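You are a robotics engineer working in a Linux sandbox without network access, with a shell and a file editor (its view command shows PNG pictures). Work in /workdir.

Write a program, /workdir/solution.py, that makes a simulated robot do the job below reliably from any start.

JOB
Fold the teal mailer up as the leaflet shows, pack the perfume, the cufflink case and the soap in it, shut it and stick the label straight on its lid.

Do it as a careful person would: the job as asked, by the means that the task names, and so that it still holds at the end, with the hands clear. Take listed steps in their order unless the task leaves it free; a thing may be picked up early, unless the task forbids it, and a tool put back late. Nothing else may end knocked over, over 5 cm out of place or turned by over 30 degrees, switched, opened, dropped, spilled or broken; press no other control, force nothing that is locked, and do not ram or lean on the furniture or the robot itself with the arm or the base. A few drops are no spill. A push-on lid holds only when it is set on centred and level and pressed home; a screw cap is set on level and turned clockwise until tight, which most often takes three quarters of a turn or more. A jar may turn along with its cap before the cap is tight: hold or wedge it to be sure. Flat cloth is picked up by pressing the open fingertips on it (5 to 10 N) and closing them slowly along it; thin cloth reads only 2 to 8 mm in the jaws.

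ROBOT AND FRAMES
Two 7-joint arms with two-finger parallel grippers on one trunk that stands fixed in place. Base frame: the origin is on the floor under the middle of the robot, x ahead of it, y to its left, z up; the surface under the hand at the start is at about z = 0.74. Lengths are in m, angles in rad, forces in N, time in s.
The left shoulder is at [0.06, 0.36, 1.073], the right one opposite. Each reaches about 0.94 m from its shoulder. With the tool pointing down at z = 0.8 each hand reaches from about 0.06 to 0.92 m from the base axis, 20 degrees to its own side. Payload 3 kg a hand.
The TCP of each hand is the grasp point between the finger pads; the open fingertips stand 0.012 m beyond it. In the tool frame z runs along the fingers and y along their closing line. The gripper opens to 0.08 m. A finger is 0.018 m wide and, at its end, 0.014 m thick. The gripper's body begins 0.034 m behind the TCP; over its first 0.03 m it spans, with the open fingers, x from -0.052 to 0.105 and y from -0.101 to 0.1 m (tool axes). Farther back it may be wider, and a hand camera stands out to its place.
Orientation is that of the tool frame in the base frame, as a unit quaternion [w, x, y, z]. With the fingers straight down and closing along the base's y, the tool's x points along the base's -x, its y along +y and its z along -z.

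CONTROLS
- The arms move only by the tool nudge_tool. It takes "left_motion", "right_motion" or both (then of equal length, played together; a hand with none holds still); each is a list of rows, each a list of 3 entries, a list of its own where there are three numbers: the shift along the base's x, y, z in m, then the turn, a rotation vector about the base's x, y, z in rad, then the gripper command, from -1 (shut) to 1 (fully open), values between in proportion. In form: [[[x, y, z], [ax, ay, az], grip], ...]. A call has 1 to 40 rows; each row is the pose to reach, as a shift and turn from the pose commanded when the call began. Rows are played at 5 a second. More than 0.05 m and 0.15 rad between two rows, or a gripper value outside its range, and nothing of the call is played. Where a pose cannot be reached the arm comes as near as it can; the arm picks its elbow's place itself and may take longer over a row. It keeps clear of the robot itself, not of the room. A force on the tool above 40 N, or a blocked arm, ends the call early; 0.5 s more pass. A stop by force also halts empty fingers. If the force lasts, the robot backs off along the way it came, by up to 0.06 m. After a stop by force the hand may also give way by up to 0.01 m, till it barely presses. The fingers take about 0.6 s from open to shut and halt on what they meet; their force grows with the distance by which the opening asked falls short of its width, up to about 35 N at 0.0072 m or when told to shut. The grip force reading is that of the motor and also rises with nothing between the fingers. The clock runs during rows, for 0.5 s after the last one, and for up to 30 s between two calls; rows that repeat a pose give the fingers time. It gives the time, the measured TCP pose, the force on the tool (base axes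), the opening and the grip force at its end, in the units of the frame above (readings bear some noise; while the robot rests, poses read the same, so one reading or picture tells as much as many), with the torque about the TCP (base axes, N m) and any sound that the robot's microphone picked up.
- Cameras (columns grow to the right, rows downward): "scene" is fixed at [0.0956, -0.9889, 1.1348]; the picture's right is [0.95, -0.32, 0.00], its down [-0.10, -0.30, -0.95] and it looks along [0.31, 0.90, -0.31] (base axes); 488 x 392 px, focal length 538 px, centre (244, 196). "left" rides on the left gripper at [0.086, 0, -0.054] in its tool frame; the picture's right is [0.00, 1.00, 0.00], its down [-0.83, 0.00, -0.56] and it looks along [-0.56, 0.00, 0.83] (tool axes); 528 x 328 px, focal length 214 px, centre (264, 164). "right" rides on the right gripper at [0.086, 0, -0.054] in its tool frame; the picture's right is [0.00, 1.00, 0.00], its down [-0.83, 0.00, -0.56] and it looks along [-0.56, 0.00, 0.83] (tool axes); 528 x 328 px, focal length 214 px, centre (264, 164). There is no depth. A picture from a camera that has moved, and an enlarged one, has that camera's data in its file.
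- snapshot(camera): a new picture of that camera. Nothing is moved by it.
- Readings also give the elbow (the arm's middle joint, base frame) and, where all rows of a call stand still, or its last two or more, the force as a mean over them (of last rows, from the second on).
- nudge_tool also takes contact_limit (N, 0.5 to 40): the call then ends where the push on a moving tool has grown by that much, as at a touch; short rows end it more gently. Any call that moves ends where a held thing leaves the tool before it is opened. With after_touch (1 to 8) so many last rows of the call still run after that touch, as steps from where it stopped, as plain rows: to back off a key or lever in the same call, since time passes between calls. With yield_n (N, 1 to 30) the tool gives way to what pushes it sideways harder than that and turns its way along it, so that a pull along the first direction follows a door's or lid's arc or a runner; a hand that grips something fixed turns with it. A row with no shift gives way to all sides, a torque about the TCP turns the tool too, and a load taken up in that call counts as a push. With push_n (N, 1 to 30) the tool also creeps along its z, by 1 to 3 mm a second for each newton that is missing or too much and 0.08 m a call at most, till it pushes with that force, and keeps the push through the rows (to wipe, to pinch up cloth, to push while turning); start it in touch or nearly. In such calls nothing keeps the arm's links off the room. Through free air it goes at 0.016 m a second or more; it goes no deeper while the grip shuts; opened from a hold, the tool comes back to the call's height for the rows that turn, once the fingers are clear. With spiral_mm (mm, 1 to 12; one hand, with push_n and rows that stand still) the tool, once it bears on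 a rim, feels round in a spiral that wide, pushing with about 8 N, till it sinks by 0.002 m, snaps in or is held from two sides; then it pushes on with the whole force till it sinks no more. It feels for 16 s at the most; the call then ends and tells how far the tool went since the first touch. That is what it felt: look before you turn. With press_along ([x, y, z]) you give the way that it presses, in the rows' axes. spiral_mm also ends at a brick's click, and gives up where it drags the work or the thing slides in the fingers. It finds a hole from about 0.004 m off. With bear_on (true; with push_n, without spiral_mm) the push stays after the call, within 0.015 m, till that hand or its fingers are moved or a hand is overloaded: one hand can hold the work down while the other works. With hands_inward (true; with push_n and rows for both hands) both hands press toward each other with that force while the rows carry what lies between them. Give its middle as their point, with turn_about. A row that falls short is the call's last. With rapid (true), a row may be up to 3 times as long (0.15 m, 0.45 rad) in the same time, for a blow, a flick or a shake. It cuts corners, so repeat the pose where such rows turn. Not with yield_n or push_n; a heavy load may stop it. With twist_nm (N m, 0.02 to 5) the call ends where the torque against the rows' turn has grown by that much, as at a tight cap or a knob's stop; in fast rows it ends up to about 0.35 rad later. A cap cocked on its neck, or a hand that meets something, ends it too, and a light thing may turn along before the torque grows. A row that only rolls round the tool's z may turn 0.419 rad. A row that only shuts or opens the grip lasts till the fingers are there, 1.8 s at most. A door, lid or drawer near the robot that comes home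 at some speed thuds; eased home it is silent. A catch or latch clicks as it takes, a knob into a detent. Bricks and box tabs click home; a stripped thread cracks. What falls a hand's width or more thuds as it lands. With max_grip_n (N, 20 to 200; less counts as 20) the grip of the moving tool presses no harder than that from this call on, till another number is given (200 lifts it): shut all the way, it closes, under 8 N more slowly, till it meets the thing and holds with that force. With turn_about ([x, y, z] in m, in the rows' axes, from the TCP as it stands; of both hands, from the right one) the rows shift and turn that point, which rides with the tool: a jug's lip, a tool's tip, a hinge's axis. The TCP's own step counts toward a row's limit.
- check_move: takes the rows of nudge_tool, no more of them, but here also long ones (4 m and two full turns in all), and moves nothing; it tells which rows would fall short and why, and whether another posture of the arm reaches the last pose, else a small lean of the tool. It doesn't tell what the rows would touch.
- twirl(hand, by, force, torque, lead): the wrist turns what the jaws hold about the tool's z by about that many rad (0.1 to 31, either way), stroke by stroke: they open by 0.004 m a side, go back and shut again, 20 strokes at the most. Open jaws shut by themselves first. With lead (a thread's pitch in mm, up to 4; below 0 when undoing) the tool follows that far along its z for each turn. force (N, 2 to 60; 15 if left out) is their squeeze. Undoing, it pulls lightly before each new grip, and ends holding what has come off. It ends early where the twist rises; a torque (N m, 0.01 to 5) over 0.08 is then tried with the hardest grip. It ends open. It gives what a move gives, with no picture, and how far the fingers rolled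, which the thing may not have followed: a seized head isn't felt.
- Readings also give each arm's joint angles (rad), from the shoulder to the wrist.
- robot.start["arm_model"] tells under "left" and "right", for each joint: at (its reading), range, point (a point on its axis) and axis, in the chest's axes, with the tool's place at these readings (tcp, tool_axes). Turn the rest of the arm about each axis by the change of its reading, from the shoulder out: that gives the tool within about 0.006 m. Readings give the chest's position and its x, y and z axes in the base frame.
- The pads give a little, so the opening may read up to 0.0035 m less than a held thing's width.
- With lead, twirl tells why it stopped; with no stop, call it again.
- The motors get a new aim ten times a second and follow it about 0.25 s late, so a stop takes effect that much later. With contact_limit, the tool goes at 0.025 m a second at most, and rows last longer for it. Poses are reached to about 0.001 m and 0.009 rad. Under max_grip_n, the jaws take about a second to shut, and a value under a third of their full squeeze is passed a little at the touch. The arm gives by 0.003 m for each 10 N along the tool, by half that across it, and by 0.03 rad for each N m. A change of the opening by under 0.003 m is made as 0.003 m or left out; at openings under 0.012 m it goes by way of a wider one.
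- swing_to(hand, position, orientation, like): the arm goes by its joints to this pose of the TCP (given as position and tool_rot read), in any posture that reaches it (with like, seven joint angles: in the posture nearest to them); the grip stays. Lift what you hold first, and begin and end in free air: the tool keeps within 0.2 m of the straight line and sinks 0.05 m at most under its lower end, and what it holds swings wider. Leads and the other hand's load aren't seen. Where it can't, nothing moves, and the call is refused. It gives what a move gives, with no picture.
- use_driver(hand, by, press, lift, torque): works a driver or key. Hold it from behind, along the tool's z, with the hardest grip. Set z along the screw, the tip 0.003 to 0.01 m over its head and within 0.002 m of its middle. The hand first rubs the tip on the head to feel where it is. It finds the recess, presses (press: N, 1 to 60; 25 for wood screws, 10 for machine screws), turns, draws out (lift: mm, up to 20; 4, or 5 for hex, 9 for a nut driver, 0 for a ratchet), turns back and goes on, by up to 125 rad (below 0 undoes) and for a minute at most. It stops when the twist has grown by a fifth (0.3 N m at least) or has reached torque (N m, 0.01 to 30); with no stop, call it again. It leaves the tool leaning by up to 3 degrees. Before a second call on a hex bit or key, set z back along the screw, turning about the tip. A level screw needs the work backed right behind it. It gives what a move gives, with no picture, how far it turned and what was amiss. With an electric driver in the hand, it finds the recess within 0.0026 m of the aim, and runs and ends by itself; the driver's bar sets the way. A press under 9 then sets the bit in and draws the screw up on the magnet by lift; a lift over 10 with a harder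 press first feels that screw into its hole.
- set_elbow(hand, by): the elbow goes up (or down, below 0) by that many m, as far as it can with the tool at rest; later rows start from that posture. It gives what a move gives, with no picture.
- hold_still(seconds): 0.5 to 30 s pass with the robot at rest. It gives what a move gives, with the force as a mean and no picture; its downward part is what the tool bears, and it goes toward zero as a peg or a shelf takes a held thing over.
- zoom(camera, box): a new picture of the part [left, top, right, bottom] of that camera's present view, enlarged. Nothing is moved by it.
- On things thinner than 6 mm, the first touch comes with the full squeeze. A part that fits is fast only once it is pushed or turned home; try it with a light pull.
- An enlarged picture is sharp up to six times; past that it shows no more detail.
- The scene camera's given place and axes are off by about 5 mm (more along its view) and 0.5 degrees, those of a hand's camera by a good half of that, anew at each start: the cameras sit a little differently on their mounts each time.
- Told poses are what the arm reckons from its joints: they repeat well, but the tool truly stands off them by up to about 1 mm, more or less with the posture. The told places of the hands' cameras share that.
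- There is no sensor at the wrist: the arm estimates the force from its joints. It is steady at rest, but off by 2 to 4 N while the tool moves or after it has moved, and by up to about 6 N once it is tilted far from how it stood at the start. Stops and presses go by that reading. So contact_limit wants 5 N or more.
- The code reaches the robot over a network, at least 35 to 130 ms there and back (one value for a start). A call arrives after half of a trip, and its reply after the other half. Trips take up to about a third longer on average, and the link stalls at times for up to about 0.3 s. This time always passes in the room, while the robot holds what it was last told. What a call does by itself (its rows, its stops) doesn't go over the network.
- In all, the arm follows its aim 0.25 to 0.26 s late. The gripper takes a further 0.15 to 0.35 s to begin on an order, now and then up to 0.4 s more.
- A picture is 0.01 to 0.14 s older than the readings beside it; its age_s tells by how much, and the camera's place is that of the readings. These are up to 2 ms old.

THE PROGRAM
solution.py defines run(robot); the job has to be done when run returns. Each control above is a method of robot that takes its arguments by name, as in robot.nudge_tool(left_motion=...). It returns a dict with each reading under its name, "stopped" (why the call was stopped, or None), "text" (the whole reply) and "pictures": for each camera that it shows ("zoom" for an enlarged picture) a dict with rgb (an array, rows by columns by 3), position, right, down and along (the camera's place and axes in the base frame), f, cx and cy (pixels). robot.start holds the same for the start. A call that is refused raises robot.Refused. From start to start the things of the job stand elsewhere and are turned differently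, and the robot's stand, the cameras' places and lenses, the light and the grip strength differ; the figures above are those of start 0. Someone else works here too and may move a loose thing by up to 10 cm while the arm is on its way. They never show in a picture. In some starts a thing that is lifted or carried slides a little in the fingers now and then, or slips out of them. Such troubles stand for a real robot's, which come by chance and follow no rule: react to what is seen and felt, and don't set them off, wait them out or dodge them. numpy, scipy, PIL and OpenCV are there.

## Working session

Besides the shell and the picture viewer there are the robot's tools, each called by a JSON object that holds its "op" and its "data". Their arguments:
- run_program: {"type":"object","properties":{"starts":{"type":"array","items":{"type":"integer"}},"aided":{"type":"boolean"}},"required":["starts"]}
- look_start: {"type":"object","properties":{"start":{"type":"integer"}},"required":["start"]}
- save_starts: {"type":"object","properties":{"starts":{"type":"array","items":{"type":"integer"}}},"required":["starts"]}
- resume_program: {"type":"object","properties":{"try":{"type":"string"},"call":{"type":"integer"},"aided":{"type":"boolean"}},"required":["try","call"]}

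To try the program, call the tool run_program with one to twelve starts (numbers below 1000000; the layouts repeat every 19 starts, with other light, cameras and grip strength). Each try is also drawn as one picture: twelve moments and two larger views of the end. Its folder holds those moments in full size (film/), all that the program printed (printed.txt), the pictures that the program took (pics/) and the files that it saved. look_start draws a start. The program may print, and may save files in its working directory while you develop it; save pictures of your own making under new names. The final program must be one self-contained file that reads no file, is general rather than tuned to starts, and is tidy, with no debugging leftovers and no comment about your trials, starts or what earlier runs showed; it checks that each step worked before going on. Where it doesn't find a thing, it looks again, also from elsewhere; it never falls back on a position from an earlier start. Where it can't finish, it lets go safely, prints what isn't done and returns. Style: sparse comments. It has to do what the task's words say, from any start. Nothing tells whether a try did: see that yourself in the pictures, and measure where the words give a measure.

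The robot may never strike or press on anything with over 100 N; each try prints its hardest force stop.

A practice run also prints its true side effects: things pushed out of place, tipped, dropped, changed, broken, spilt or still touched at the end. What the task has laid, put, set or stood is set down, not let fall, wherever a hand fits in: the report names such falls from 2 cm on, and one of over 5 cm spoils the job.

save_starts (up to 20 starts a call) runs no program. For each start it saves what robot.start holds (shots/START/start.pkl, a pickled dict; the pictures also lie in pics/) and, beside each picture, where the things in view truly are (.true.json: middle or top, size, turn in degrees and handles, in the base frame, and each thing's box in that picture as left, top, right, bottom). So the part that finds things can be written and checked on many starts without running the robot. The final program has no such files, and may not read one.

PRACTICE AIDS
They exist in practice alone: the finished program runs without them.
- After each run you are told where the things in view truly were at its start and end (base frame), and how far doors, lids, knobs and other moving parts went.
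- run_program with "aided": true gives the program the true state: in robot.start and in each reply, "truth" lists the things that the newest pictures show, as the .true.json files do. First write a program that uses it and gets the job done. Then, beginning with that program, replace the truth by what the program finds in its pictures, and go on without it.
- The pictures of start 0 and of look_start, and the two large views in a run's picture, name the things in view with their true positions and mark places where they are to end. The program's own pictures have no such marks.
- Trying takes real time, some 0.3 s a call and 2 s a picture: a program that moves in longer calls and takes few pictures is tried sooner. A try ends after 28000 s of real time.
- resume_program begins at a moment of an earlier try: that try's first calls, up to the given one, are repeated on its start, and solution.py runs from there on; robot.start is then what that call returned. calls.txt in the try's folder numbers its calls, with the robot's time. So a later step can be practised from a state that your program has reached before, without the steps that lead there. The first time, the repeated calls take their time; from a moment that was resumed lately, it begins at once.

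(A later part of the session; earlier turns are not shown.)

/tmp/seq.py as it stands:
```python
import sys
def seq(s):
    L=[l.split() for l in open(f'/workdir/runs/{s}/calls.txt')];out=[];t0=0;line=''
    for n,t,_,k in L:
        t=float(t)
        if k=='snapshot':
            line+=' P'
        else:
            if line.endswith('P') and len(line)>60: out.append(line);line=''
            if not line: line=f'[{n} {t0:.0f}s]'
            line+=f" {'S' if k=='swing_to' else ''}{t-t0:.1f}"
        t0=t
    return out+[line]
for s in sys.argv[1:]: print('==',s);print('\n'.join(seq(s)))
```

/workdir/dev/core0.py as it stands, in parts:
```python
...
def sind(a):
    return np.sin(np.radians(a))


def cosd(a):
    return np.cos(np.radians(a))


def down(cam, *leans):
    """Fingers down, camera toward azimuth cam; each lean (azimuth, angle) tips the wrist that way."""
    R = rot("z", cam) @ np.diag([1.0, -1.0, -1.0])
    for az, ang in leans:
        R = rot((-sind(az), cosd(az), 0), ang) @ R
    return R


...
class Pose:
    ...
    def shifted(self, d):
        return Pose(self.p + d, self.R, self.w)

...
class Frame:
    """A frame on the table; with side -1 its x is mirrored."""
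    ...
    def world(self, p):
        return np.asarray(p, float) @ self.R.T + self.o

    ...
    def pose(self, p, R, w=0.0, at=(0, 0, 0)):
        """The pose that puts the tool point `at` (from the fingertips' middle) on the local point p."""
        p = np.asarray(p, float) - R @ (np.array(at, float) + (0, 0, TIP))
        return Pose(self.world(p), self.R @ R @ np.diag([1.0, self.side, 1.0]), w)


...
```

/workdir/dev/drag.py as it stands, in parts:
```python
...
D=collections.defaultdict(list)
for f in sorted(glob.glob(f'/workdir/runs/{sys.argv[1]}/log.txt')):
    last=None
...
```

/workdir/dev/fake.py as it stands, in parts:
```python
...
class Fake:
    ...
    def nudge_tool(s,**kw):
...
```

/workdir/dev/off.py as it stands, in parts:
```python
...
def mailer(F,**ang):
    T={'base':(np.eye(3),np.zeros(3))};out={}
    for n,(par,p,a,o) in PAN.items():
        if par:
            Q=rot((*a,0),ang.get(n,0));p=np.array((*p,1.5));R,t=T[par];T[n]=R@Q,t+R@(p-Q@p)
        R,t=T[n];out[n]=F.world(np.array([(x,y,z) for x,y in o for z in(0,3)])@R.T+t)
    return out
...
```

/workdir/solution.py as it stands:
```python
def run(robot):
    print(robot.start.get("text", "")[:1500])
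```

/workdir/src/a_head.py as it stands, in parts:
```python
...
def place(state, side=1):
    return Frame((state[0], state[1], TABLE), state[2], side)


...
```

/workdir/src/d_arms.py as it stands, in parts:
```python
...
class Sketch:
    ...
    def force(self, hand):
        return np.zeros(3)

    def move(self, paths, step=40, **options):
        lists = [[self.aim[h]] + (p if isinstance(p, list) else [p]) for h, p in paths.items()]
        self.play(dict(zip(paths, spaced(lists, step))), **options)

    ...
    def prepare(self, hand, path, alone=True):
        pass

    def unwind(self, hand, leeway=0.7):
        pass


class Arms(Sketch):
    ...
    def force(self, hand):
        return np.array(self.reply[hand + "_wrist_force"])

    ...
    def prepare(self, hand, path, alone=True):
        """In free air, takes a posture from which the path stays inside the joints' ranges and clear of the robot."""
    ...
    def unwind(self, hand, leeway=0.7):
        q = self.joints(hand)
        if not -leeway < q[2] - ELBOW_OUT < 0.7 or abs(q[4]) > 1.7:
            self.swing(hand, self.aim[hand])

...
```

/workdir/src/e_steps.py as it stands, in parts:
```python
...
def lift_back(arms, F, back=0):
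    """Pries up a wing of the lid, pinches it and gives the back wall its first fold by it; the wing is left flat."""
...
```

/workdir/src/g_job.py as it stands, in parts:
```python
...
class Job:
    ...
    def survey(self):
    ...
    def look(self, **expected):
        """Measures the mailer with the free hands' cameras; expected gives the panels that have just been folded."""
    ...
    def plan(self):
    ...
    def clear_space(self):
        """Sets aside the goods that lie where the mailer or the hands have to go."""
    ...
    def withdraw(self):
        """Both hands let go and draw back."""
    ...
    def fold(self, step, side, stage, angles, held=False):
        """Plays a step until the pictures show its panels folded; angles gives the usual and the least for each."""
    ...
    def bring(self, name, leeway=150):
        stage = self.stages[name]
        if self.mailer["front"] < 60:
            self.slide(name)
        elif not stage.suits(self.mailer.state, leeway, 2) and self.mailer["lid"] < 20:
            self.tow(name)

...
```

{"op": "resume_program", "data": {"try": "085_start143", "call": 93}}

```text
start 143: the program ran to its end; ended at 170 s after 0 calls; force stops 1, the hardest at 640 N; side effects: gift mailer right inner is still touched; gift mailer left inner is still touched; picture: runs/088_start143/film.png
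truly, at the start (base frame, m): teal mailer middle [0.519, -0.127, 0.741], turned -106.0 degrees; perfume middle [0.67, 0.195, 0.751], turned -120.0 degrees; teal mailer inside top [0.523, -0.128, 0.743], turned -106.0 degrees; cufflink case middle [0.512, 0.173, 0.75], turned -55.0 degrees; soap middle [0.465, 0.291, 0.749], turned -179.0 degrees; label middle [0.64, -0.405, 0.815], turned -120.0 degrees; teal mailer left inner wall middle [0.571, 0.054, 0.741], turned to 0.0 degrees (shut 90.0, open 0.0); teal mailer right outer wall middle [0.485, -0.243, 0.741], turned to -0.0 degrees (shut 90.0, open 0.0); teal mailer left wall top middle [0.562, 0.022, 0.741], turned to 0.0 degrees (shut 90.0, open 0.0); teal mailer right wall top middle [0.475, -0.276, 0.741], turned to 0.0 degrees (shut 90.0, open 0.0); teal mailer right front ear middle [0.402, -0.211, 0.741], turned to -0.0 degrees (shut 90.0, open 0.0); teal mailer right back ear middle [0.572, -0.261, 0.741], turned to 0.0 degrees (shut 90.0, open 0.0); teal mailer right inner wall middle [0.466, -0.308, 0.741], turned to 0.0 degrees (shut 90.0, open 0.0); teal mailer front wall middle [0.433, -0.102, 0.741], turned to 0.0 degrees (shut 90.0, open 0.0); teal mailer back wall middle [0.605, -0.152, 0.741], turned to -0.0 degrees (shut 90.0, open 0.0); teal mailer left outer wall middle [0.553, -0.01, 0.741], turned to -0.0 degrees (shut 90.0, open 0.0)
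truly, at the end (base frame, m): teal mailer middle [0.439, -0.014, 0.742], turned -89.0 degrees; perfume middle [0.719, 0.326, 0.751], turned 180.0 degrees; label middle [0.64, -0.405, 0.815], turned -120.0 degrees; teal mailer left inner wall middle [0.437, 0.175, 0.742], turned to 0.3 degrees (shut 90.0, open 0.0); teal mailer right inner wall middle [0.441, -0.202, 0.741], turned to 0.8 degrees (shut 90.0, open 0.0); teal mailer left wall top middle [0.437, 0.142, 0.742], turned to -0.3 degrees (shut 90.0, open 0.0); teal mailer right wall top middle [0.44, -0.169, 0.742], turned to -0.9 degrees (shut 90.0, open 0.0); teal mailer left outer wall middle [0.438, 0.108, 0.742], turned to 0.0 degrees (shut 90.0, open 0.0); teal mailer right outer wall middle [0.44, -0.135, 0.742], turned to 0.1 degrees (shut 90.0, open 0.0); teal mailer right front ear middle [0.352, -0.128, 0.741], turned to -0.0 degrees (shut 90.0, open 0.0); teal mailer left front ear middle [0.35, 0.099, 0.741], turned to -0.0 degrees (shut 90.0, open 0.0); teal mailer left back ear middle [0.518, 0.101, 0.762], turned to -0.1 degrees (shut 90.0, open 0.0); teal mailer right back ear middle [0.52, -0.127, 0.762], turned to -0.0 degrees (shut 90.0, open 0.0); teal mailer left lid wing middle [0.581, 0.09, 0.826], turned to 8.4 degrees (shut 90.0, open 0.0); teal mailer front wall middle [0.35, -0.015, 0.741], turned to -0.0 degrees (shut 90.0, open 0.0); teal mailer right lid wing middle [0.586, -0.114, 0.824], turned to 0.0 degrees (shut 90.0, open 0.0)
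truly, parts that move: teal mailer left inner wall turns from 90 (shut) to 0 (open) degrees: 0 at the start, 0 to 0.3 on the way, 0.3 at the end; teal mailer right outer wall turns from 90 (shut) to 0 (open) degrees: -0 at the start, -0 to 0.1 on the way, 0.1 at the end; teal mailer left wall top turns from 90 (shut) to 0 (open) degrees: 0 at the start, -0.3 to 0.1 on the way, -0.3 at the end; teal mailer right wall top turns from 90 (shut) to 0 (open) degrees: 0 at the start, -0.9 to 0.1 on the way, -0.9 at the end; teal mailer right front ear turns from 90 (shut) to 0 (open) degrees: -0 at the start, -0 to -0 on the way, -0 at the end; teal mailer right back ear turns from 90 (shut) to 0 (open) degrees: 0 at the start, 0 to 0.1 on the way, -0 at the end; teal mailer right inner wall turns from 90 (shut) to 0 (open) degrees: 0 at the start, 0 to 0.9 on the way, 0.8 at the end; teal mailer front wall turns from 90 (shut) to 0 (open) degrees: 0 at the start, 0 to 0 on the way, -0 at the end
time_s: 170.3
left_position: [0.4177, 0.1764, 0.7577]
left_tool_rot: [-0.075, 0.705, 0.701, -0.074]
left_wrist_force: [0.6, -3.1, 1.5]
left_ft_torque: [0.31, 0.11, -0.07]
left_width: 0.0
left_grasp_force: 20.5
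left_joint angles: [-0.335, 0.511, 0.651, 2.52, -0.56, 0.476, -0.759]
left_elbow: [0.277, 0.3829, 1.3158]
right_position: [0.409, -0.2067, 0.7575]
right_tool_rot: [0.074, 0.704, -0.703, -0.074]
right_wrist_force: [0.0, -0.6, 0.4]
right_ft_torque: [0.23, -0.23, -0.2]
right_width: 0.0
right_grasp_force: 20.9
right_joint angles: [-0.204, 0.415, 0.492, 2.601, -0.36, 0.398, -0.955]
right_elbow: [0.258, -0.3612, 1.3328]
left joints allow a turn about the tool's z of: [3.316, -4.014]
right joints allow a turn about the tool's z of: [4.014, -3.142]
chest position: [-0.0001, 0.0004, 1.0729]
chest axes: [[1.0, 0.0, 0.0002], [0.0, 1.0, 0.0001], [-0.0002, -0.0001, 1.0]]
stops so far: 1, the hardest at 640 N
stopped in row 9 (left hand): the force on the tool passed its limit at 640 N (the readings are from after the stop); the commanded pose is now the measured one
```

{"op": "resume_program", "data": {"try": "085_start143", "call": 92}}

```text
start 143: the program ran to its end; ended at 168 s after 0 calls; force stops 0; side effects: none; picture: runs/089_start143/film.png
truly, at the start (base frame, m): teal mailer middle [0.519, -0.127, 0.741], turned -106.0 degrees; perfume middle [0.67, 0.195, 0.751], turned -120.0 degrees; teal mailer inside top [0.523, -0.128, 0.743], turned -106.0 degrees; cufflink case middle [0.512, 0.173, 0.75], turned -55.0 degrees; soap middle [0.465, 0.291, 0.749], turned -179.0 degrees; label middle [0.64, -0.405, 0.815], turned -120.0 degrees; teal mailer left inner wall middle [0.571, 0.054, 0.741], turned to 0.0 degrees (shut 90.0, open 0.0); teal mailer right outer wall middle [0.485, -0.243, 0.741], turned to -0.0 degrees (shut 90.0, open 0.0); teal mailer left wall top middle [0.562, 0.022, 0.741], turned to 0.0 degrees (shut 90.0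, open 0.0); teal mailer right wall top middle [0.475, -0.276, 0.741], turned to 0.0 degrees (shut 90.0, open 0.0); teal mailer right front ear middle [0.402, -0.211, 0.741], turned to -0.0 degrees (shut 90.0, open 0.0); teal mailer right back ear middle [0.572, -0.261, 0.741], turned to 0.0 degrees (shut 90.0, open 0.0); teal mailer right inner wall middle [0.466, -0.308, 0.741], turned to 0.0 degrees (shut 90.0, open 0.0); teal mailer front wall middle [0.433, -0.102, 0.741], turned to 0.0 degrees (shut 90.0, open 0.0); teal mailer back wall middle [0.605, -0.152, 0.741], turned to -0.0 degrees (shut 90.0, open 0.0); teal mailer left outer wall middle [0.553, -0.01, 0.741], turned to -0.0 degrees (shut 90.0, open 0.0)
truly, at the end (base frame, m): teal mailer middle [0.447, -0.015, 0.742], turned -91.0 degrees; perfume middle [0.719, 0.326, 0.751], turned 180.0 degrees; soap middle [0.461, 0.388, 0.749], turned 90.0 degrees; label middle [0.64, -0.405, 0.815], turned -120.0 degrees; teal mailer left inner wall middle [0.451, 0.174, 0.742], turned to 0.0 degrees (shut 90.0, open 0.0); teal mailer right inner wall middle [0.444, -0.204, 0.742], turned to -0.0 degrees (shut 90.0, open 0.0); teal mailer left wall top middle [0.45, 0.14, 0.742], turned to 0.1 degrees (shut 90.0, open 0.0); teal mailer right wall top middle [0.444, -0.17, 0.742], turned to 0.1 degrees (shut 90.0, open 0.0); teal mailer left outer wall middle [0.449, 0.106, 0.742], turned to 0.0 degrees (shut 90.0, open 0.0); teal mailer right outer wall middle [0.445, -0.137, 0.742], turned to -0.0 degrees (shut 90.0, open 0.0); teal mailer left front ear middle [0.361, 0.1, 0.742], turned to 0.0 degrees (shut 90.0, open 0.0); teal mailer right front ear middle [0.357, -0.127, 0.742], turned to 0.0 degrees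 (shut 90.0, open 0.0); teal mailer left back ear middle [0.529, 0.097, 0.762], turned to 0.0 degrees (shut 90.0, open 0.0); teal mailer right back ear middle [0.525, -0.13, 0.762], turned to 0.1 degrees (shut 90.0, open 0.0); teal mailer left lid wing middle [0.59, 0.084, 0.829], turned to 8.5 degrees (shut 90.0, open 0.0); teal mailer right lid wing middle [0.588, -0.12, 0.826], turned to 0.0 degrees (shut 90.0, open 0.0)
truly, parts that move: teal mailer left inner wall turns from 90 (shut) to 0 (open) degrees: 0 at the start, 0 to 0 on the way, 0 at the end; teal mailer right outer wall turns from 90 (shut) to 0 (open) degrees: -0 at the start, -0 to -0 on the way, -0 at the end; teal mailer left wall top turns from 90 (shut) to 0 (open) degrees: 0 at the start, 0 to 0.1 on the way, 0.1 at the end; teal mailer right wall top turns from 90 (shut) to 0 (open) degrees: 0 at the start, 0 to 0.1 on the way, 0.1 at the end; teal mailer right front ear turns from 90 (shut) to 0 (open) degrees: -0 at the start, -0 to -0 on the way, 0 at the end; teal mailer right back ear turns from 90 (shut) to 0 (open) degrees: 0 at the start, 0 to 0.1 on the way, 0.1 at the end; teal mailer right inner wall turns from 90 (shut) to 0 (open) degrees: 0 at the start, 0 to 0 on the way, -0 at the end; teal mailer front wall turns from 90 (shut) to 0 (open) degrees: 0 at the start, 0 to 0 on the way, 0 at the end
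time_s: 167.6
left_position: [0.4192, 0.1747, 0.8284]
left_tool_rot: [-0.075, 0.699, 0.707, -0.076]
left_wrist_force: [-1.1, -1.9, 0.5]
left_ft_torque: [0.25, -0.03, 0.12]
left_width: 0.0
left_grasp_force: 20.5
left_joint angles: [-0.565, 0.302, 0.946, 2.573, -0.284, 0.609, -0.925]
left_elbow: [0.214, 0.3789, 1.3598]
right_position: [0.41, -0.2069, 0.8273]
right_tool_rot: [0.075, 0.704, -0.703, -0.074]
right_wrist_force: [-0.2, 0.2, 0.5]
right_ft_torque: [0.16, -0.07, -0.24]
right_width: 0.0
right_grasp_force: 20.9
right_joint angles: [-0.323, 0.164, 0.681, 2.649, -0.054, 0.564, -1.161]
right_elbow: [0.185, -0.3472, 1.3738]
left joints allow a turn about the tool's z of: [3.316, -3.142]
right joints allow a turn about the tool's z of: [3.316, -3.142]
chest position: [-0.0, 0.0005, 1.0729]
chest axes: [[1.0, 0.0, 0.0], [0.0, 1.0, 0.0], [0.0, 0.0, 1.0]]
```

```bash
cd /workdir && cp dev/final_v2.py solution.py; grep -H "passed its limit" runs/0[678]*/log.txt | grep -v "limit at [0-9] N\|limit at [12][0-9] N" | sed 's/runs\///;s/\/log.txt//;s/the force on the tool passed its limit//;s/(the readings.*//' | awk '{print}' | cut -c1-200 | tail -70
```

```text
067_start6:229 455s lock_side+17   mailer=512,-20,742,-91,0 LIW=29 LWT=57 LBE=77 LOW=63 LFE=88 !! stopped in row 13 (left hand):  at 45 N 
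067_start6:  !! Stopped stopped in row 13 (left hand):  
067_start7:97 155s shove+10   mailer=405,75,742,-94,0 !! stopped in row 6 (right hand):  at 47 N 
067_start7:  !! Stopped stopped in row 6 (right hand):  
067_start7:203 386s lock_side+17   mailer=518,43,742,-91,0 LFE=88 LBE=81 LOW=70 LIW=36 !! stopped in row 12 (left hand):  at 43 N 
067_start7:  !! Stopped stopped in row 12 (left hand):  
067_start7:227 432s lock_side+17   mailer=522,35,742,-92,0 BW=70 LFE=88 LBE=80 LOW=67 !! stopped in row 12 (left hand):  at 42 N 
067_start7:  !! Stopped stopped in row 12 (left hand):  
067_start7:287 536s pinch_wall+5   !! stopped in row 3 (right hand):  at 89 N 
067_start7:  !! Stopped stopped in row 3 (right hand):  
074_start18:317 619s sight+6   mailer=460,-9,741,-90,0 perfume=477,23,754,1,0 TF=5 LID=1 !! stopped in row 7 (left hand):  at 43 N 
074_start18:  !! Stopped stopped in row 7 (left hand):  a
074_start18:329 637s pick+5   !! stopped in row 3 (left hand):  at 96 N 
074_start18:  !! Stopped stopped in row 3 (left hand):  a
074_start18:342 658s pick+5   mailer=457,-14,741,-89,0 perfume=473,18,754,2,0 LID=3 !! stopped in row 3 (left hand):  at 80 N 
074_start18:  !! Stopped stopped in row 3 (left hand):  a
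074_start18:386 728s pinch_wall+5   !! stopped in row 3 (right hand):  at 40 N 
074_start18:  !! Stopped stopped in row 3 (right hand):  
074_start2:169 346s feel_edge+2   !! stopped in row 7 (left hand):  at 40 N 
074_start2:  !! Stopped stopped in row 7 (left hand):  a
074_start3:228 444s press_side+6 lF=-2,-1,10  FW=86 LIW=105 LWT=52 LOW=16 !! stopped in row 2 (left hand):  at 43 N 
074_start3:  !! Stopped stopped in row 2 (left hand):  a
074_start4:98 194s lift_back+14   mailer=413,-15,743,-91,1 LLW=60 LID=2 BW=51 !! stopped in row 13 (right hand):  at 50 N 
074_start4:  !! Stopped stopped in row 13 (right hand): 
074_start4:106 212s feel_edge+2   mailer=407,-17,742,-92,0 LID=-1 BW=21 !! stopped in row 3 (right hand):  at 44 N 
074_start4:  !! Stopped stopped in row 3 (right hand):  
076_start1:63 104s shove+10   mailer=408,-57,742,-88,0 !! stopped in row 24 (right hand):  at 41 N 
076_start1:  !! Stopped stopped in row 24 (right hand): 
076_start17:194 395s lock_side+24   mailer=444,-9,742,-95,0 LLW=25 TF=9 LIW=142 BW=88 LWT=-1 !! stopped in row 12 (left hand):  at 44 N 
076_start17:  !! Stopped stopped in row 12 (left hand):  
076_start17:221 448s lock_side+22   mailer=454,-42,741,-89,0 LID=0 LBE=74 LOW=52 LFE=82 !! stopped in row 18 (right hand):  at 49 N 
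076_start17:  !! Stopped stopped in row 18 (right hand): 
076_start17:247 498s lock_side+22   mailer=460,-79,741,-87,0 LBE=73 LOW=53 LFE=82 !! stopped in row 18 (right hand):  at 40 N 
076_start17:  !! Stopped stopped in row 18 (right hand): 
076_start17:274 553s lock_side+22   mailer=453,-42,741,-89,0 LBE=72 LIW=85 LOW=54 LFE=83 !! stopped in row 18 (right hand):  at 40 N 
076_start17:  !! Stopped stopped in row 18 (right hand): 
076_start3:82 135s lift_back+18   mailer=425,-17,742,-94,0 LLW=28 !! stopped in row 10 (right hand):  at 40 N 
076_start3:  !! Stopped stopped in row 10 (right hand): 
076_start7:189 380s lock_side+24   TF=12 BW=87 LLW=32 FW=86 LOW=90 LWT=-1 LIW=145 !! stopped in row 12 (left hand):  at 42 N 
076_start7:  !! Stopped stopped in row 12 (left hand):  
076_start7:216 432s lock_side+22   mailer=514,12,741,-89,0 LFE=83 LBE=74 LOW=53 LIW=85 !! stopped in row 18 (right hand):  at 54 N 
076_start7:  !! Stopped stopped in row 18 (right hand): 
076_start7:245 491s lock_side+24   mailer=512,7,742,-92,0 LID=5 BW=90 LFE=87 LLW=40 LBE=87 LOW=47 LWT=7 LIW=113 !! stopped in row 8 (left hand):  at 48 N 
076_start7:  !! Stopped stopped in row 8 (left hand):  a
076_start7:271 542s lock_side+22   mailer=513,15,741,-89,0 LFE=83 LBE=74 LOW=53 !! stopped in row 18 (right hand):  at 44 N 
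076_start7:  !! Stopped stopped in row 18 (right hand): 
079_start7:187 376s lock_side+23   !! stopped in row 18 (right hand):  at 40 N 
079_start7:  !! Stopped stopped in row 18 (right hand): 
079_start7:217 437s press_side+10   mailer=504,44,741,-92,0 LIW=125 LWT=49 LID=6 LLW=23 TF=7 !! stopped in row 3 (left hand):  at 40 N 
079_start7:  !! Stopped stopped in row 3 (left hand):  a
080_start25:86 139s feel_edge+2   !! stopped in row 7 (left hand):  at 40 N 
080_start25:  !! Stopped stopped in row 7 (left hand):  a
080_start25:101 171s feel_edge+2   !! stopped in row 7 (left hand):  at 40 N 
080_start25:  !! Stopped stopped in row 7 (left hand):  a
080_start31:125 224s look+8   !! stopped in row 2 (right hand):  at 40 N 
080_start31:  !! Stopped stopped in row 2 (right hand):  
080_start37:85 149s feel_edge+2   !! stopped in row 7 (left hand):  at 40 N 
080_start37:  !! Stopped stopped in row 7 (left hand):  a
081_start19:187 385s feel_edge+2   !! stopped in row 9 (left hand):  at 40 N 
081_start19:  !! Stopped stopped in row 9 (left hand):  a
081_start33:419 837s _bad_shut+27   mailer=501,65,741,-79,0 perfume=498,108,754,-171,0 case=526,48,753,-81,0 soap=481,41,752,100,0 LID=82 !! stopped in row 17 (right hand):  at 40 N 
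081_start33:  !! Stopped stopped in row 17 (right hand): 
081_start35:35 52s withdraw+4   !! stopped in row 5 (left hand):  at 41 N 
081_start35:  !! Stopped stopped in row 5 (left hand):  a
083_start115:89 164s fold_front+12   FW=9 !! stopped in row 6 (left hand):  at 40 N 
083_start115:  !! Stopped stopped in row 6 (left hand):  a
083_start115:264 542s pinch_wall+5   !! stopped in row 5 (right hand):  at 40 N 
083_start115:  !! Stopped stopped in row 5 (right hand):  
084_start135:129 248s fold_front+11   mailer=463,-5,742,-93,0 FW=5 !! stopped in row 6 (right hand):  at 43 N 
084_start135:  !! Stopped stopped in row 6 (right hand):  
```

```bash
cd /workdir && python3 /tmp/seq.py 085_start139 085_start140 085_start142 085_start144 085_start147 | cut -c1-190
```

```text
== 085_start139
[1 0s] 1.6 P P 3.3 P P 2.3 P P 3.3 1.1 P 5.2 1.5 P 2.5 1.4 P 2.5 1.6 1.0 2.2 2.3 2.9 2.5 1.0 P
[28 39s] 1.9 1.0 P 1.3 2.1 P 2.4 1.7 1.0 3.4 2.3 2.0 1.4 1.0 S2.4 P
[44 64s] 2.3 1.0 P 1.3 1.4 P 2.4 1.6 1.0 3.6 2.3 2.4 1.3 1.0 P
[59 86s] 2.5 P 2.9 P P 2.7 S2.4 2.4 3.5 1.9 2.4 P P 3.5 S3.0 2.7 2.4 2.0 3.1 4.1 6.1 4.9 1.0 3.4 P P
[85 144s] 4.7 S1.1 2.6 2.5 2.0 1.8 2.2 1.8 1.5 8.6 1.6 2.6 2.1 3.4 P P
[101 183s] 2.4 S2.2 P 2.4 2.4 P 2.4 5.5 3.2 8.7 2.0 3.6 1.8 5.0 P P
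[117 225s] 2.5 P 2.4 2.4 P 2.4 2.7 S1.1 3.1 2.2 1.1 P 2.5 P 2.4 2.1 1.2 3.7 1.6 1.4 1.2 3.6 1.7 5.4 5.4 1.4 5.3 P
[145 284s] 2.5 P 2.4 2.8 2.8 4.0 3.8 2.7 P P 2.5 P 2.4 2.4 P 2.5 2.3 3.2 1.4 1.0 P
[166 324s] 2.4 P 2.5 2.7 2.7 2.0 3.5 9.2 2.2 2.6 P 2.5 P 2.4 3.2 S3.0 1.2 3.6 2.5 1.9 4.1 2.7 2.3 2.2 1.2 1.2 1.2 0.9 2.8 3.8 2.0 P P
[199 399s] 2.4 P 2.4 2.4 S2.0 P 2.4 3.7 S1.6 3.2 1.8 1.1 P 2.4 P
[214 425s] 2.4 2.1 1.3 3.7 1.6 1.4 1.5 3.6 1.6 5.4 5.4 1.5 5.2 P
[228 462s] 2.5 P 2.4 2.9 2.7 2.0 3.5 9.7 2.0 2.6 P 2.4 P 2.4 3.5 S2.5 1.2 3.5 2.6 2.0 2.8 2.2 1.7 1.3 1.3 0.8 3.2 2.6 P P
[258 529s] 2.4 P 2.5 2.4 P 2.4 4.0 1.4 P 1.4 1.6 P 2.5 1.6 1.1 3.1 P
[275 556s] 3.4 3.7 2.2 2.6 2.7 P P 3.2 P 2.4 2.5 P 2.4 3.3 1.5 P
[291 586s] 1.5 1.5 P 2.5 1.6 1.0 2.7 P 4.3 3.7 2.0 2.0 2.6 S2.4 P P
[307 614s] 2.4 P 2.5 2.4 P 2.5 3.2 1.5 P 1.6 1.4 P 2.4 1.6 1.1 2.2 3.8 2.7 P P
[327 646s] 2.5 P 2.4 2.4 P 2.4 3.3 1.5 P 1.6 1.0 P 1.5 1.5 P 2.5 1.6 1.1 1.4 P
[347 674s] 2.3 3.0 2.6 P P 2.5 P 2.5 2.4 P 2.4 3.4 1.4 P 1.8 1.0 P
[364 700s] 3.2 1.9 3.0 3.0 1.0 P 2.4 P 2.4 2.3 2.0 P P 2.4 P 2.5 2.4 P
[382 729s] 2.4 3.3 1.4 P 1.8 1.5 P 2.5 1.6 1.0 3.1 2.2 2.5 1.2 1.0 P
[398 755s] 1.2 1.6 P 2.5 1.4 1.0 4.0 P 4.3 3.6 2.2 2.8 3.4 P P
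[413 783s] 2.5 P 2.5 2.4 P 2.5 2.2 S1.3 3.1 3.0 1.0 P 2.4 P 2.5 2.2 2.0 P P
[432 814s] 2.4 P 2.5 2.4 S2.0 P 2.5 5.5 3.3 3.2 4.8 1.8 3.6 5.5 P P
[448 854s] 2.5 P 2.4 2.5 P 2.4 5.7 3.1 3.3 4.8 1.8 3.2 5.5 P P
[463 891s] 2.5 P 2.4 2.4 P 2.4 6.3 5.8 1.6 4.8 2.1 6.0 2.0 1.6 7.8 3.3 5.3 P P
[482 948s] 2.3 P 1.9 2.2 S4.1 P 1.8 3.5 1.1 P 2.9 1.7 4.0 2.4 1.1 4.8 1.0 P
[500 983s] 1.3 6.4 1.8 2.3 3.8 2.2 1.3 8.6 8.7 1.4 1.0 3.3 S2.2 S2.0 P P
[516 1030s] 2.3 P 1.8 2.2 P 1.8
== 085_start140
[1 0s] 1.9 P P 3.2 S2.1 P P 2.0 P P 2.9 1.1 P 5.1 1.4 P 2.1 1.4 P
[20 24s] 2.4 1.8 1.1 2.6 2.2 2.0 1.5 1.0 P 2.3 1.0 P 1.3 3.5 P
[35 47s] 2.4 1.6 0.9 2.7 2.2 2.0 1.7 1.0 P 2.5 1.0 P 1.3 1.8 P
[50 68s] 2.4 1.6 0.9 4.3 2.2 2.2 1.2 1.0 P 2.6 P 2.8 P P 2.4 2.4 6.2 1.9 1.9 P P
[71 105s] 2.1 2.4 2.4 1.2 3.0 P P 2.1 S3.6 2.4 3.1 1.2 1.6 P P
[86 130s] 2.7 S3.6 S2.1 2.5 2.4 2.0 3.0 4.0 6.0 4.6 0.9 2.6 P P
[100 167s] 4.9 S1.1 S1.8 2.6 2.7 0.7 3.6 4.2 3.4 P P 2.4 S2.0 P
[114 197s] 2.4 2.4 P 2.4 4.6 S2.5 2.6 2.4 2.0 1.8 2.2 1.9 1.3 8.6 1.4 2.8 2.0 3.4 P P
[134 244s] 2.4 P 2.4 2.4 P 2.4 2.4 S1.1 3.0 2.3 1.0 P 2.4 P 2.4 2.2 2.0 P P
[153 273s] 2.3 P 2.5 2.4 P 2.5 5.0 3.2 8.6 2.0 3.6 1.6 5.2 P P
[168 312s] 2.4 P 2.4 2.4 P 2.4 2.9 3.5 2.6 1.0 P 2.4 P 2.4 2.0 1.2 3.6 1.6 1.4 1.4 3.6 1.6 5.4 5.4 1.4 5.2 P
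[195 370s] 2.4 P 2.4 2.8 2.6 2.0 3.4 9.6 2.0 2.6 P 2.4 P 2.4 3.4 S2.6 1.2 3.5 2.8 1.9 4.0 2.6 2.2 2.6 1.2 1.2 1.2 0.9 2.9 3.9 2.0 P P
[228 446s] 2.4 P 2.4 2.4 P 2.5 4.0 S1.4 3.2 2.2 1.0 P 2.4 P 2.4 2.2 1.2 3.6 1.6 1.4 1.2 3.6 1.7 5.5 5.5 1.3 5.2 P
[256 506s] 2.4 P 2.4 2.8 2.7 2.0 3.4 9.6 2.2 2.6 P 2.4 P 2.5 3.2 1.2 3.5 2.4 2.6 2.3 2.2 1.9 0.8 1.2 1.7 1.1 1.2 0.8 3.0 2.6 P P
[288 574s] 2.4 P 2.4 2.4 P 2.4 2.9 3.0 1.8 1.0 P 2.4 P 2.4 2.3 1.9 P P
[306 602s] 2.4 P 2.4 2.4 P 2.3 3.3 1.3 P 1.4 1.4 P 2.4 1.8 1.0 2.7 P
[323 627s] 3.5 3.6 2.2 1.8 2.6 P P 2.4 P 2.4 2.4 P 2.4 3.3 1.3 P
[339 655s] 1.6 1.4 P 2.4 1.8 1.0 3.5 P 4.3 3.6 2.2 1.9 2.6 S2.8 P P
[355 685s] 2.4 P 2.4 2.4 P 2.4 3.3 1.3 P 1.6 1.4 P 2.4 1.8 1.0 3.1 P
[372 711s] 4.2 3.6 2.2 2.0 2.6 P P 2.4 P 2.4 2.4 P 2.4 5.6 3.1 3.3 4.8 1.8 3.3 5.6 P P
[394 763s] 2.4 P 2.4 2.3 P 2.5 5.7 3.1 3.2 4.8 1.8 3.2 5.4 P P
[409 800s] 2.4 P 2.4 2.4 P 2.4 6.3 5.9 1.6 5.3 2.0 6.0 2.0 1.6 7.8 3.2 5.2 P P
[428 857s] 2.2 P 1.8 2.2 P 1.8 3.2 1.0 P 2.9 1.6 3.6 2.4 1.0 4.8 1.0 P
[445 887s] 1.0 6.4 1.8 2.2 4.2 2.0 1.4 8.6 8.6 1.4 1.0 3.2 S2.3 S2.2 P P
[461 934s] 2.2 P 1.8 2.2 P 1.8
== 085_start142
[1 0s] 1.9 P P 3.2 P P 2.0 P P 3.3 1.0 P 4.9 1.3 P 2.0 1.3 P 2.4 1.7 1.0 1.9 3.7 2.4 P P
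[27 35s] 2.5 1.3 P 1.5 0.9 P 1.6 1.4 P 2.4 1.8 0.9 1.8 2.2 2.3 1.2 0.9 S2.0 P
[46 60s] 2.5 1.0 P 1.2 1.9 P 2.4 1.9 1.0 4.2 2.2 2.1 3.4 1.0 P
[61 85s] 2.4 P 2.8 P P 2.1 S1.4 2.4 5.8 1.9 1.5 P P 3.3 S3.0 2.6 2.4 1.9 3.7 4.1 6.0 2.6 3.7 3.6 3.0 P P
[88 146s] 2.8 S3.2 2.4 3.2 1.1 1.6 P P 4.2 S1.3 2.6 2.4 1.9 1.8 2.1 2.0 1.4 8.5 1.6 2.5 2.1 3.4 P P
[112 198s] 2.3 P 2.4 2.4 P 2.4 5.4 3.2 8.8 1.9 3.6 1.7 5.2 P P
[127 237s] 2.4 P 2.4 2.4 P 2.4 2.0 3.1 1.4 1.0 P 2.4 P 2.4 2.0 1.4 3.5 1.6 2.1 1.2 3.5 1.6 5.3 5.6 1.3 5.2 P
[154 294s] 2.4 S2.3 P 2.3 2.8 2.6 2.0 3.4 10.0 1.9 2.6 P 2.4 P
[168 329s] 2.4 3.9 S2.8 1.2 3.5 1.9 2.1 4.0 2.6 2.6 0.9 2.3 1.6 1.4 1.2 1.1 0.9 3.0 4.0 2.0 S2.1 P P
[191 376s] 2.4 P 2.4 2.3 P 2.4 3.8 S1.5 3.0 2.0 1.0 P 2.4 P 2.4 1.9 1.3 3.6 1.5 2.2 1.1 3.6 1.6 5.5 5.4 1.3 5.9 P
[219 437s] 2.4 P 2.4 2.8 2.7 1.9 3.4 9.8 1.9 2.7 P 2.4 P 2.4 3.2 1.2 3.5 2.0 2.1 2.8 0.8 2.3 1.2 1.0 1.7 0.7 1.2 1.1 0.8 3.0 2.5 P P
[252 503s] 2.4 P 2.4 2.4 P 2.4 3.8 1.3 P 1.3 S2.0 1.4 P 2.4 1.9 1.0 3.5 P
[270 532s] 3.4 3.6 2.2 1.7 2.6 P P 2.4 P 2.3 2.4 P 2.3 4.1 1.3 P
[286 560s] 1.6 3.5 P 2.4 1.9 1.0 2.7 P 4.3 3.6 2.1 2.0 2.5 S3.1 P P
[302 591s] 2.4 P 2.4 2.4 P 2.4 3.2 1.4 P 1.6 1.4 P 2.4 2.0 1.0 3.0 P
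[319 617s] 4.4 3.5 2.0 2.0 2.5 P P 2.3 P 2.4 2.3 P 2.4 5.6 2.9 3.2 4.8 1.7 3.2 5.4 P P
[341 668s] 2.4 P 2.3 2.4 P 2.4 5.6 3.0 3.2 5.2 1.8 3.0 5.4 P P
[356 705s] 2.4 P 2.4 2.4 P 2.4 6.2 5.8 1.6 4.7 2.0 6.0 1.9 1.6 7.7 3.3 5.2 P P
[375 761s] 2.2 P 1.8 2.2 P 1.8 3.6 1.0 P 2.8 1.6 3.2 2.3 1.1 4.8 1.0 P
[392 790s] 1.1 P 1.0 6.4 1.7 2.2 3.6 1.9 1.3 8.5 8.6 1.3 1.2 2.9 S2.4 P P
[409 835s] 2.2 P 1.8 2.2 P 1.8
== 085_start144
[1 0s] 2.0 P P 3.2 P P 2.2 P P 3.8 1.0 P 5.3 1.5 P 2.9 1.5 P 2.4 2.1 1.0 2.2 2.3 2.2 1.3 1.0 P
[28 39s] 2.0 1.0 P 1.3 1.4 P 2.5 1.9 1.0 2.7 2.2 2.8 1.5 1.0 P
[43 61s] 2.8 1.1 P 1.3 3.5 P 2.5 1.8 1.0 3.9 2.3 2.2 1.7 1.1 P
[58 87s] 2.8 P 2.9 P P 2.7 S1.5 2.4 3.3 1.2 2.4 S4.8 P P 2.5 S2.1 2.7 2.4 2.0 3.4 4.2 6.1 4.6 1.0 2.7 P P
[85 145s] 2.5 2.5 3.0 1.2 1.8 P P 4.3 2.7 2.4 2.1 1.8 2.2 1.9 1.4 8.6 1.5 2.6 2.0 3.5 S3.8 P P
[108 198s] 2.4 P 2.5 2.6 P 2.4 5.6 3.3 8.6 2.0 4.4 2.4 5.0 P P
[123 239s] 2.4 P 2.4 2.4 P 2.6 3.0 3.0 2.0 1.1 P 2.4 P 2.4 2.1 1.2 3.6 1.7 1.6 1.2 3.6 1.7 5.4 5.4 1.5 5.2 P
[150 298s] 2.5 P 2.5 2.9 2.6 4.7 3.8 2.7 P P 2.4 P 2.5 2.4 P 2.4 2.4 3.1 1.5 1.0 P
[171 338s] 2.4 P 2.5 2.7 2.7 2.1 3.4 10.2 2.2 2.7 P 2.4 P 2.4 3.3 S2.7 1.2 3.5 2.2 2.0 4.1 2.7 2.9 1.3 2.7 1.7 0.8 1.3 1.2 1.2 1.3 0.9 3.1 3.8 2.0 P P
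[208 421s] 2.5 P 2.5 2.4 S2.1 P 2.4 3.7 S1.4 3.1 1.4 1.0 P 2.5 P
[223 446s] 2.4 2.2 1.2 3.7 1.6 1.4 1.4 3.8 1.6 5.5 5.4 1.6 5.3 P
[237 484s] 2.5 P 2.5 2.8 2.7 2.0 3.6 10.2 2.1 2.6 P 2.5 P 2.5 3.4 S2.7 1.3 3.5 2.5 2.1 2.4 2.0 1.8 0.9 1.3 1.7 1.2 0.9 3.0 2.8 P P
[269 554s] 2.5 P 2.6 2.5 P 2.5 3.8 1.5 P 1.4 1.5 P 2.5 1.8 1.1 2.7 P
[286 580s] 3.5 3.6 2.4 2.0 2.6 P P 2.4 P 2.4 2.5 P 2.5 3.2 1.5 P
[302 610s] 1.6 1.5 P 2.5 1.8 1.2 3.5 P 4.2 3.7 3.0 2.7 3.4 S3.1 P P
[318 643s] 2.5 P 2.5 2.4 P 2.5 3.4 1.5 P 1.6 1.6 P 2.5 2.0 1.2 4.0 P
[335 671s] 4.3 3.6 2.3 2.0 2.6 P P 2.5 P 2.4 2.5 P 2.5 5.5 3.1 3.2 4.8 1.9 3.4 5.4 P P
[357 724s] 2.5 P 2.5 2.4 P 2.5 5.7 3.0 3.3 4.8 1.9 3.2 5.4 P P
[372 762s] 2.5 P 2.4 2.5 P 2.4 6.3 5.7 1.6 5.0 2.0 6.1 2.1 1.7 7.8 3.2 5.3 P P
[391 818s] 2.3 P 1.9 2.2 S2.2 P 1.8 3.6 1.1 P 2.8 1.7 3.4 2.4 1.1 4.8 1.0 P
[409 851s] 1.1 P 1.0 6.7 1.9 2.2 4.3 2.0 1.4 8.8 8.6 1.4 1.2 3.1 S2.6 P P
[426 898s] 2.3 P 1.9 2.2 P 1.9
== 085_start147
[1 0s] 1.8 P P 3.2 P P 2.5 P P 3.5 1.0 P 4.5 1.4 P 2.5 1.3 P 2.4 1.3 4.0 2.0 P P
[25 32s] 2.5 1.3 P 1.7 1.4 P 2.4 1.8 1.0 2.2 2.2 2.2 1.1 1.0 P
[40 53s] 2.6 0.9 P 1.2 1.9 P 2.4 1.6 0.9 2.5 2.1 2.2 1.2 1.0 S2.2 P
[56 76s] 2.4 0.9 P 1.3 1.3 P 2.4 1.6 1.0 4.2 2.2 2.1 3.5 1.0 P
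[71 100s] 2.7 P 2.9 P P 3.3 S1.5 2.4 4.9 1.2 2.8 S3.7 P P 2.1 2.4 5.6 1.3 1.8 P P
[92 139s] 2.5 2.4 3.4 1.9 1.6 P P 2.8 2.4 2.2 1.1 1.7 P P 2.5 S2.2 2.5 2.4 2.0 2.9 4.2 6.0 4.7 0.9 2.6 P P
[119 195s] 4.9 S1.1 S1.3 2.6 2.4 1.9 1.8 2.2 1.8 1.3 8.6 1.4 3.3 2.0 3.3 P P
[136 235s] 3.1 S2.3 P 2.4 2.4 P 2.4 5.5 3.2 8.6 2.0 4.4 2.4 5.0 P P
[152 279s] 2.4 P 2.3 2.4 S2.0 P 2.3 2.7 S2.0 3.2 2.3 1.0 P 2.4 P
[167 304s] 2.4 2.1 1.2 3.5 1.8 1.3 1.2 3.6 1.5 5.5 5.4 1.4 5.2 P
[181 340s] 2.3 P 2.4 2.8 2.6 2.0 4.1 9.6 2.2 3.3 P 2.4 P 2.4 3.3 S2.8 1.2 3.4 2.0 2.0 3.9 2.6 2.2 2.0 2.0 1.2 1.2 0.8 2.9 3.8 2.0 P P
[214 416s] 2.4 P 2.4 2.4 P 2.4 3.7 S1.5 3.0 1.3 1.0 P 2.4 P 2.4 2.1 1.2 3.6 1.6 1.3 1.2 3.6 1.5 5.4 5.4 1.5 5.2 P
[242 475s] 2.4 P 2.3 2.8 2.6 2.0 3.5 10.2 2.0 2.6 P 2.4 P 2.4 3.3 S2.4 1.2 3.4 2.0 2.2 2.9 3.1 1.1 1.2 1.2 0.9 3.2 2.6 P P
[272 541s] 2.4 P 2.4 2.3 P 2.4 3.2 S1.3 3.1 2.0 1.0 P 2.4 P 2.4 2.2 2.0 P P
[291 571s] 2.4 P 2.4 2.4 P 2.4 3.2 1.4 P 1.5 1.4 P 3.4 2.6 P P
[307 594s] 2.4 P 2.4 2.4 P 2.4 3.2 1.5 P 1.6 0.9 P 1.6 1.4 P 2.4 2.0 1.0 2.2 P
[327 622s] 3.4 3.6 2.0 1.8 2.5 P P 2.4 P 2.4 2.4 P 2.4 3.4 1.3 P
[343 650s] 1.5 2.0 P 2.4 1.6 1.0 2.6 P 4.2 3.6 2.0 1.9 2.6 S2.9 P P
[359 678s] 2.4 P 2.4 2.3 P 2.4 3.2 2.1 P 1.6 1.4 P 2.4 1.6 1.1 1.8 P
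[376 704s] 4.3 3.6 2.9 1.9 2.6 P P 2.4 P 2.4 2.4 P 2.4 5.5 4.0 3.2 4.8 2.5 3.4 5.4 P P
[398 758s] 2.4 P 2.4 2.4 P 2.4 5.7 3.0 3.1 4.8 1.8 3.2 5.3 P P
[413 795s] 2.4 P 2.4 2.3 P 2.4 6.2 5.8 1.6 4.8 1.9 6.0 2.1 1.6 7.8 3.2 5.1 P P
[432 851s] 2.2 P 1.8 2.1 P 1.8 4.0 0.9 P 2.9 1.6 3.1 2.4 0.9 5.0 1.0 P
[449 881s] 0.9 6.4 1.8 2.1 4.6 2.0 1.3 8.6 8.6 1.3 1.0 3.0 S2.3 P P
[464 925s] 2.3 P 1.8 2.2 P 1.8
```

```bash
cd /workdir && cat > solution.py <<'E'
import re, numpy as np
def run(robot):
    rng = np.random.default_rng(0)
    def go(rows):
        m = [[[x / 1000, y / 1000, z / 1000], [0, 0, 0], -1] for x, y, z in rows]
        o = robot.nudge_tool(left_motion=m, right_motion=m)
        return o
    o = go([(0, 0, z) for z in (-21, -42, -58, -65, -67.5, -69, -70, -71, -72)])
    print("first", o["stopped"], o["left_position"], o["right_position"], o["left_wrist_force"], o["right_wrist_force"])
    p = np.zeros(2)
    for i in range(40):
        rows, at = [], p.copy()
        for k in range(4):
            q = rng.uniform(-3, 3, 2); d = q - p
            rows += [(*(at - p), 4), (*d, 7), (*d, 4.5), (*d, 3), (*d, 2), (*d, 1), (*d, 0), (*d, 0), (*d, 0)]
            at = q
        o = go(rows); p = at
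        if o["stopped"]:
            print(i, o["stopped"][:90], o["left_position"], o["right_position"])
            z = max(o["left_position"][2], o["right_position"][2])
            go([(0, 0, (0.7557 - z) * 1000 * t) for t in (0.3, 0.6, 1)])
    print("end", o["left_position"], o["right_position"], o["left_wrist_force"], o["right_wrist_force"])
E
```

```text
(no output)
```

{"op": "resume_program", "data": {"try": "085_start143", "call": 92}}

```text
start 143: the program ran to its end; ended at 477 s after 44 calls; force stops 3, the hardest at 118 N; side effects: gift mailer right inner is still touched; gift mailer left inner is still touched; picture: runs/090_start143/film.png
truly, at the start (base frame, m): teal mailer middle [0.519, -0.127, 0.741], turned -106.0 degrees; perfume middle [0.67, 0.195, 0.751], turned -120.0 degrees; teal mailer inside top [0.523, -0.128, 0.743], turned -106.0 degrees; cufflink case middle [0.512, 0.173, 0.75], turned -55.0 degrees; soap middle [0.465, 0.291, 0.749], turned -179.0 degrees; label middle [0.64, -0.405, 0.815], turned -120.0 degrees; teal mailer left inner wall middle [0.571, 0.054, 0.741], turned to 0.0 degrees (shut 90.0, open 0.0); teal mailer right outer wall middle [0.485, -0.243, 0.741], turned to -0.0 degrees (shut 90.0, open 0.0); teal mailer left wall top middle [0.562, 0.022, 0.741], turned to 0.0 degrees (shut 90.0, open 0.0); teal mailer right wall top middle [0.475, -0.276, 0.741], turned to 0.0 degrees (shut 90.0, open 0.0); teal mailer right front ear middle [0.402, -0.211, 0.741], turned to -0.0 degrees (shut 90.0, open 0.0); teal mailer right back ear middle [0.572, -0.261, 0.741], turned to 0.0 degrees (shut 90.0, open 0.0); teal mailer right inner wall middle [0.466, -0.308, 0.741], turned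 to 0.0 degrees (shut 90.0, open 0.0); teal mailer front wall middle [0.433, -0.102, 0.741], turned to 0.0 degrees (shut 90.0, open 0.0); teal mailer back wall middle [0.605, -0.152, 0.741], turned to -0.0 degrees (shut 90.0, open 0.0); teal mailer left outer wall middle [0.553, -0.01, 0.741], turned to -0.0 degrees (shut 90.0, open 0.0)
truly, at the end (base frame, m): teal mailer middle [0.444, -0.014, 0.742], turned -90.0 degrees; perfume middle [0.719, 0.326, 0.751], turned 180.0 degrees; teal mailer inside top [0.448, -0.014, 0.743], turned -90.0 degrees; cufflink case middle [0.6, 0.345, 0.75], turned -91.0 degrees; label middle [0.64, -0.405, 0.815], turned -120.0 degrees; teal mailer left inner wall middle [0.443, 0.174, 0.741], turned to 0.4 degrees (shut 90.0, open 0.0); teal mailer right inner wall middle [0.444, -0.203, 0.741], turned to 0.1 degrees (shut 90.0, open 0.0); teal mailer left wall top middle [0.443, 0.141, 0.742], turned to -0.4 degrees (shut 90.0, open 0.0); teal mailer right wall top middle [0.444, -0.17, 0.741], turned to -0.1 degrees (shut 90.0, open 0.0); teal mailer left outer wall middle [0.443, 0.107, 0.742], turned to 0.0 degrees (shut 90.0, open 0.0); teal mailer right outer wall middle [0.444, -0.136, 0.742], turned to -0.0 degrees (shut 90.0, open 0.0); teal mailer right front ear middle [0.356, -0.128, 0.741], turned to -0.0 degrees (shut 90.0, open 0.0); teal mailer left front ear middle [0.355, 0.099, 0.741], turned to -0.1 degrees (shut 90.0, open 0.0); teal mailer left back ear middle [0.524, 0.099, 0.761], turned to -0.2 degrees (shut 90.0, open 0.0); teal mailer right back ear middle [0.525, -0.128, 0.761], turned to -0.1 degrees (shut 90.0, open 0.0); teal mailer front wall middle [0.355, -0.015, 0.741], turned to -0.1 degrees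 (shut 90.0, open 0.0)
truly, parts that move: teal mailer left inner wall turns from 90 (shut) to 0 (open) degrees: 0 at the start, 0 to 0.9 on the way, 0.4 at the end; teal mailer right outer wall turns from 90 (shut) to 0 (open) degrees: -0 at the start, -0 to 0.1 on the way, -0 at the end; teal mailer left wall top turns from 90 (shut) to 0 (open) degrees: 0 at the start, -1 to 0.1 on the way, -0.4 at the end; teal mailer right wall top turns from 90 (shut) to 0 (open) degrees: 0 at the start, -1.1 to 0.1 on the way, -0.1 at the end; teal mailer right front ear turns from 90 (shut) to 0 (open) degrees: -0 at the start, -0 to -0 on the way, -0 at the end; teal mailer right back ear turns from 90 (shut) to 0 (open) degrees: 0 at the start, -0.1 to 0.1 on the way, -0.1 at the end; teal mailer right inner wall turns from 90 (shut) to 0 (open) degrees: 0 at the start, 0 to 1 on the way, 0.1 at the end; teal mailer front wall turns from 90 (shut) to 0 (open) degrees: 0 at the start, -0.1 to 0 on the way, -0.1 at the end
first None [0.4196, 0.175, 0.7576] [0.4103, -0.2069, 0.7571] [-2.7, -1.7, 6.4] [-2.2, 0.4, 7.1]
11 stopped in row 28 (left hand): the force on the tool passed its limit at 40 N (the reading [0.4168, 0.1767, 0.7576] [0.4072, -0.2048, 0.7569]
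32 stopped in row 20 (left hand): the force on the tool passed its limit at 118 N (the readin [0.4149, 0.1754, 0.7575] [0.4055, -0.2054, 0.7574]
36 stopped in row 20 (right hand): the force on the tool passed its limit at 40 N (the readin [0.4123, 0.1751, 0.7578] [0.4033, -0.2065, 0.7585]
end [0.4114, 0.177, 0.7571] [0.4021, -0.2049, 0.7568] [0.0, -0.8, 7.7] [-2.3, -0.7, 9.6]
```

```bash
cd /workdir; cat > dev/x_land.py <<'E'


VARIANTS = {"base": (0, 12, 90), "yaw15": (15, 12, 105), "corner": (0, 15, 58), "lean22": (0, 22, 90)}
def vpose(hand, line, spread, v):
    F = Frame(place(line, SIDE[hand]).world((spread, 0, 0)), -90, SIDE[hand]);R = down(*VARIANTS[v])
    P = np.array([(sx * 5.25 + 3.5 * cosd(a), sy * 10 + 3.5 * sind(a), 0) for sx in (-1, 1) for sy in (-1, 1) for a in range(0, 360, 10)])
    z = (P @ R.T)[:, 2]
    return F.pose((0, 0, 2.5), R, 0, P[z < z.min() + 1e-3].mean(0))
def run(robot):
    job = Job(robot);arms = job.arms;rng = np.random.default_rng();f = open("x.txt", "w")
    job.survey();job.plan();job.clear_space();job.look()
    job.fold(lambda arms, F: lift_back(arms, F, max(0, job.mailer["back"])), -1, "lift", {"back": (43, 33), "left wing": (15, 0)})
    job.bring("front")
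    for block in range(12):
        v = list(VARIANTS)[block % 4];s = job.mailer.state
        line = np.r_[place(s).world((0, -22, 0))[:2], s[2]];q = {h: vpose(h, line, 192, v) for h in HANDS}
        try:
            arms.go({h: q[h].up(70) for h in HANDS})
            for h in HANDS: arms.unwind(h, 0.3);arms.prepare(h, [q[h]], alone=False)
            arms.move({h: [q[h].up(z) for z in (28, 12, 5)] for h in HANDS})
        except Stopped as e:
            print("setup", v, e, file=f);job.withdraw();job.look();continue
        for i in range(10):
            D = [np.r_[rng.uniform(-3, 3, 2), 0] for _ in range(4)]
            try:
                arms.move({h: sum(([(q[h].shifted(D[k - 1]) if k else arms.aim[h].up(q[h].p[2] - arms.aim[h].p[2])).up(2)] + [q[h].shifted(D[k]).up(z) for z in (5, 2.5, 1, 0, -1, -2, -2, -2)] for k in range(4)), []) for h in HANDS})
                print("ok", v, *(f"{arms.force(h)[2]:.1f}" for h in HANDS), f"{s[2]:.1f}", file=f, flush=True)
            except Stopped as e:
                print("STOP", v, str(e)[:90], file=f, flush=True)
        with suppress(Stopped): arms.move({h: [arms.aim[h].up(6), arms.aim[h].up(80)] for h in HANDS})
        job.withdraw();job.look()
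E
cat src/*.py dev/x_land.py > solution.py && python3 -c "compile(open('solution.py').read(),'s','exec')"
```

```text
(no output)
```

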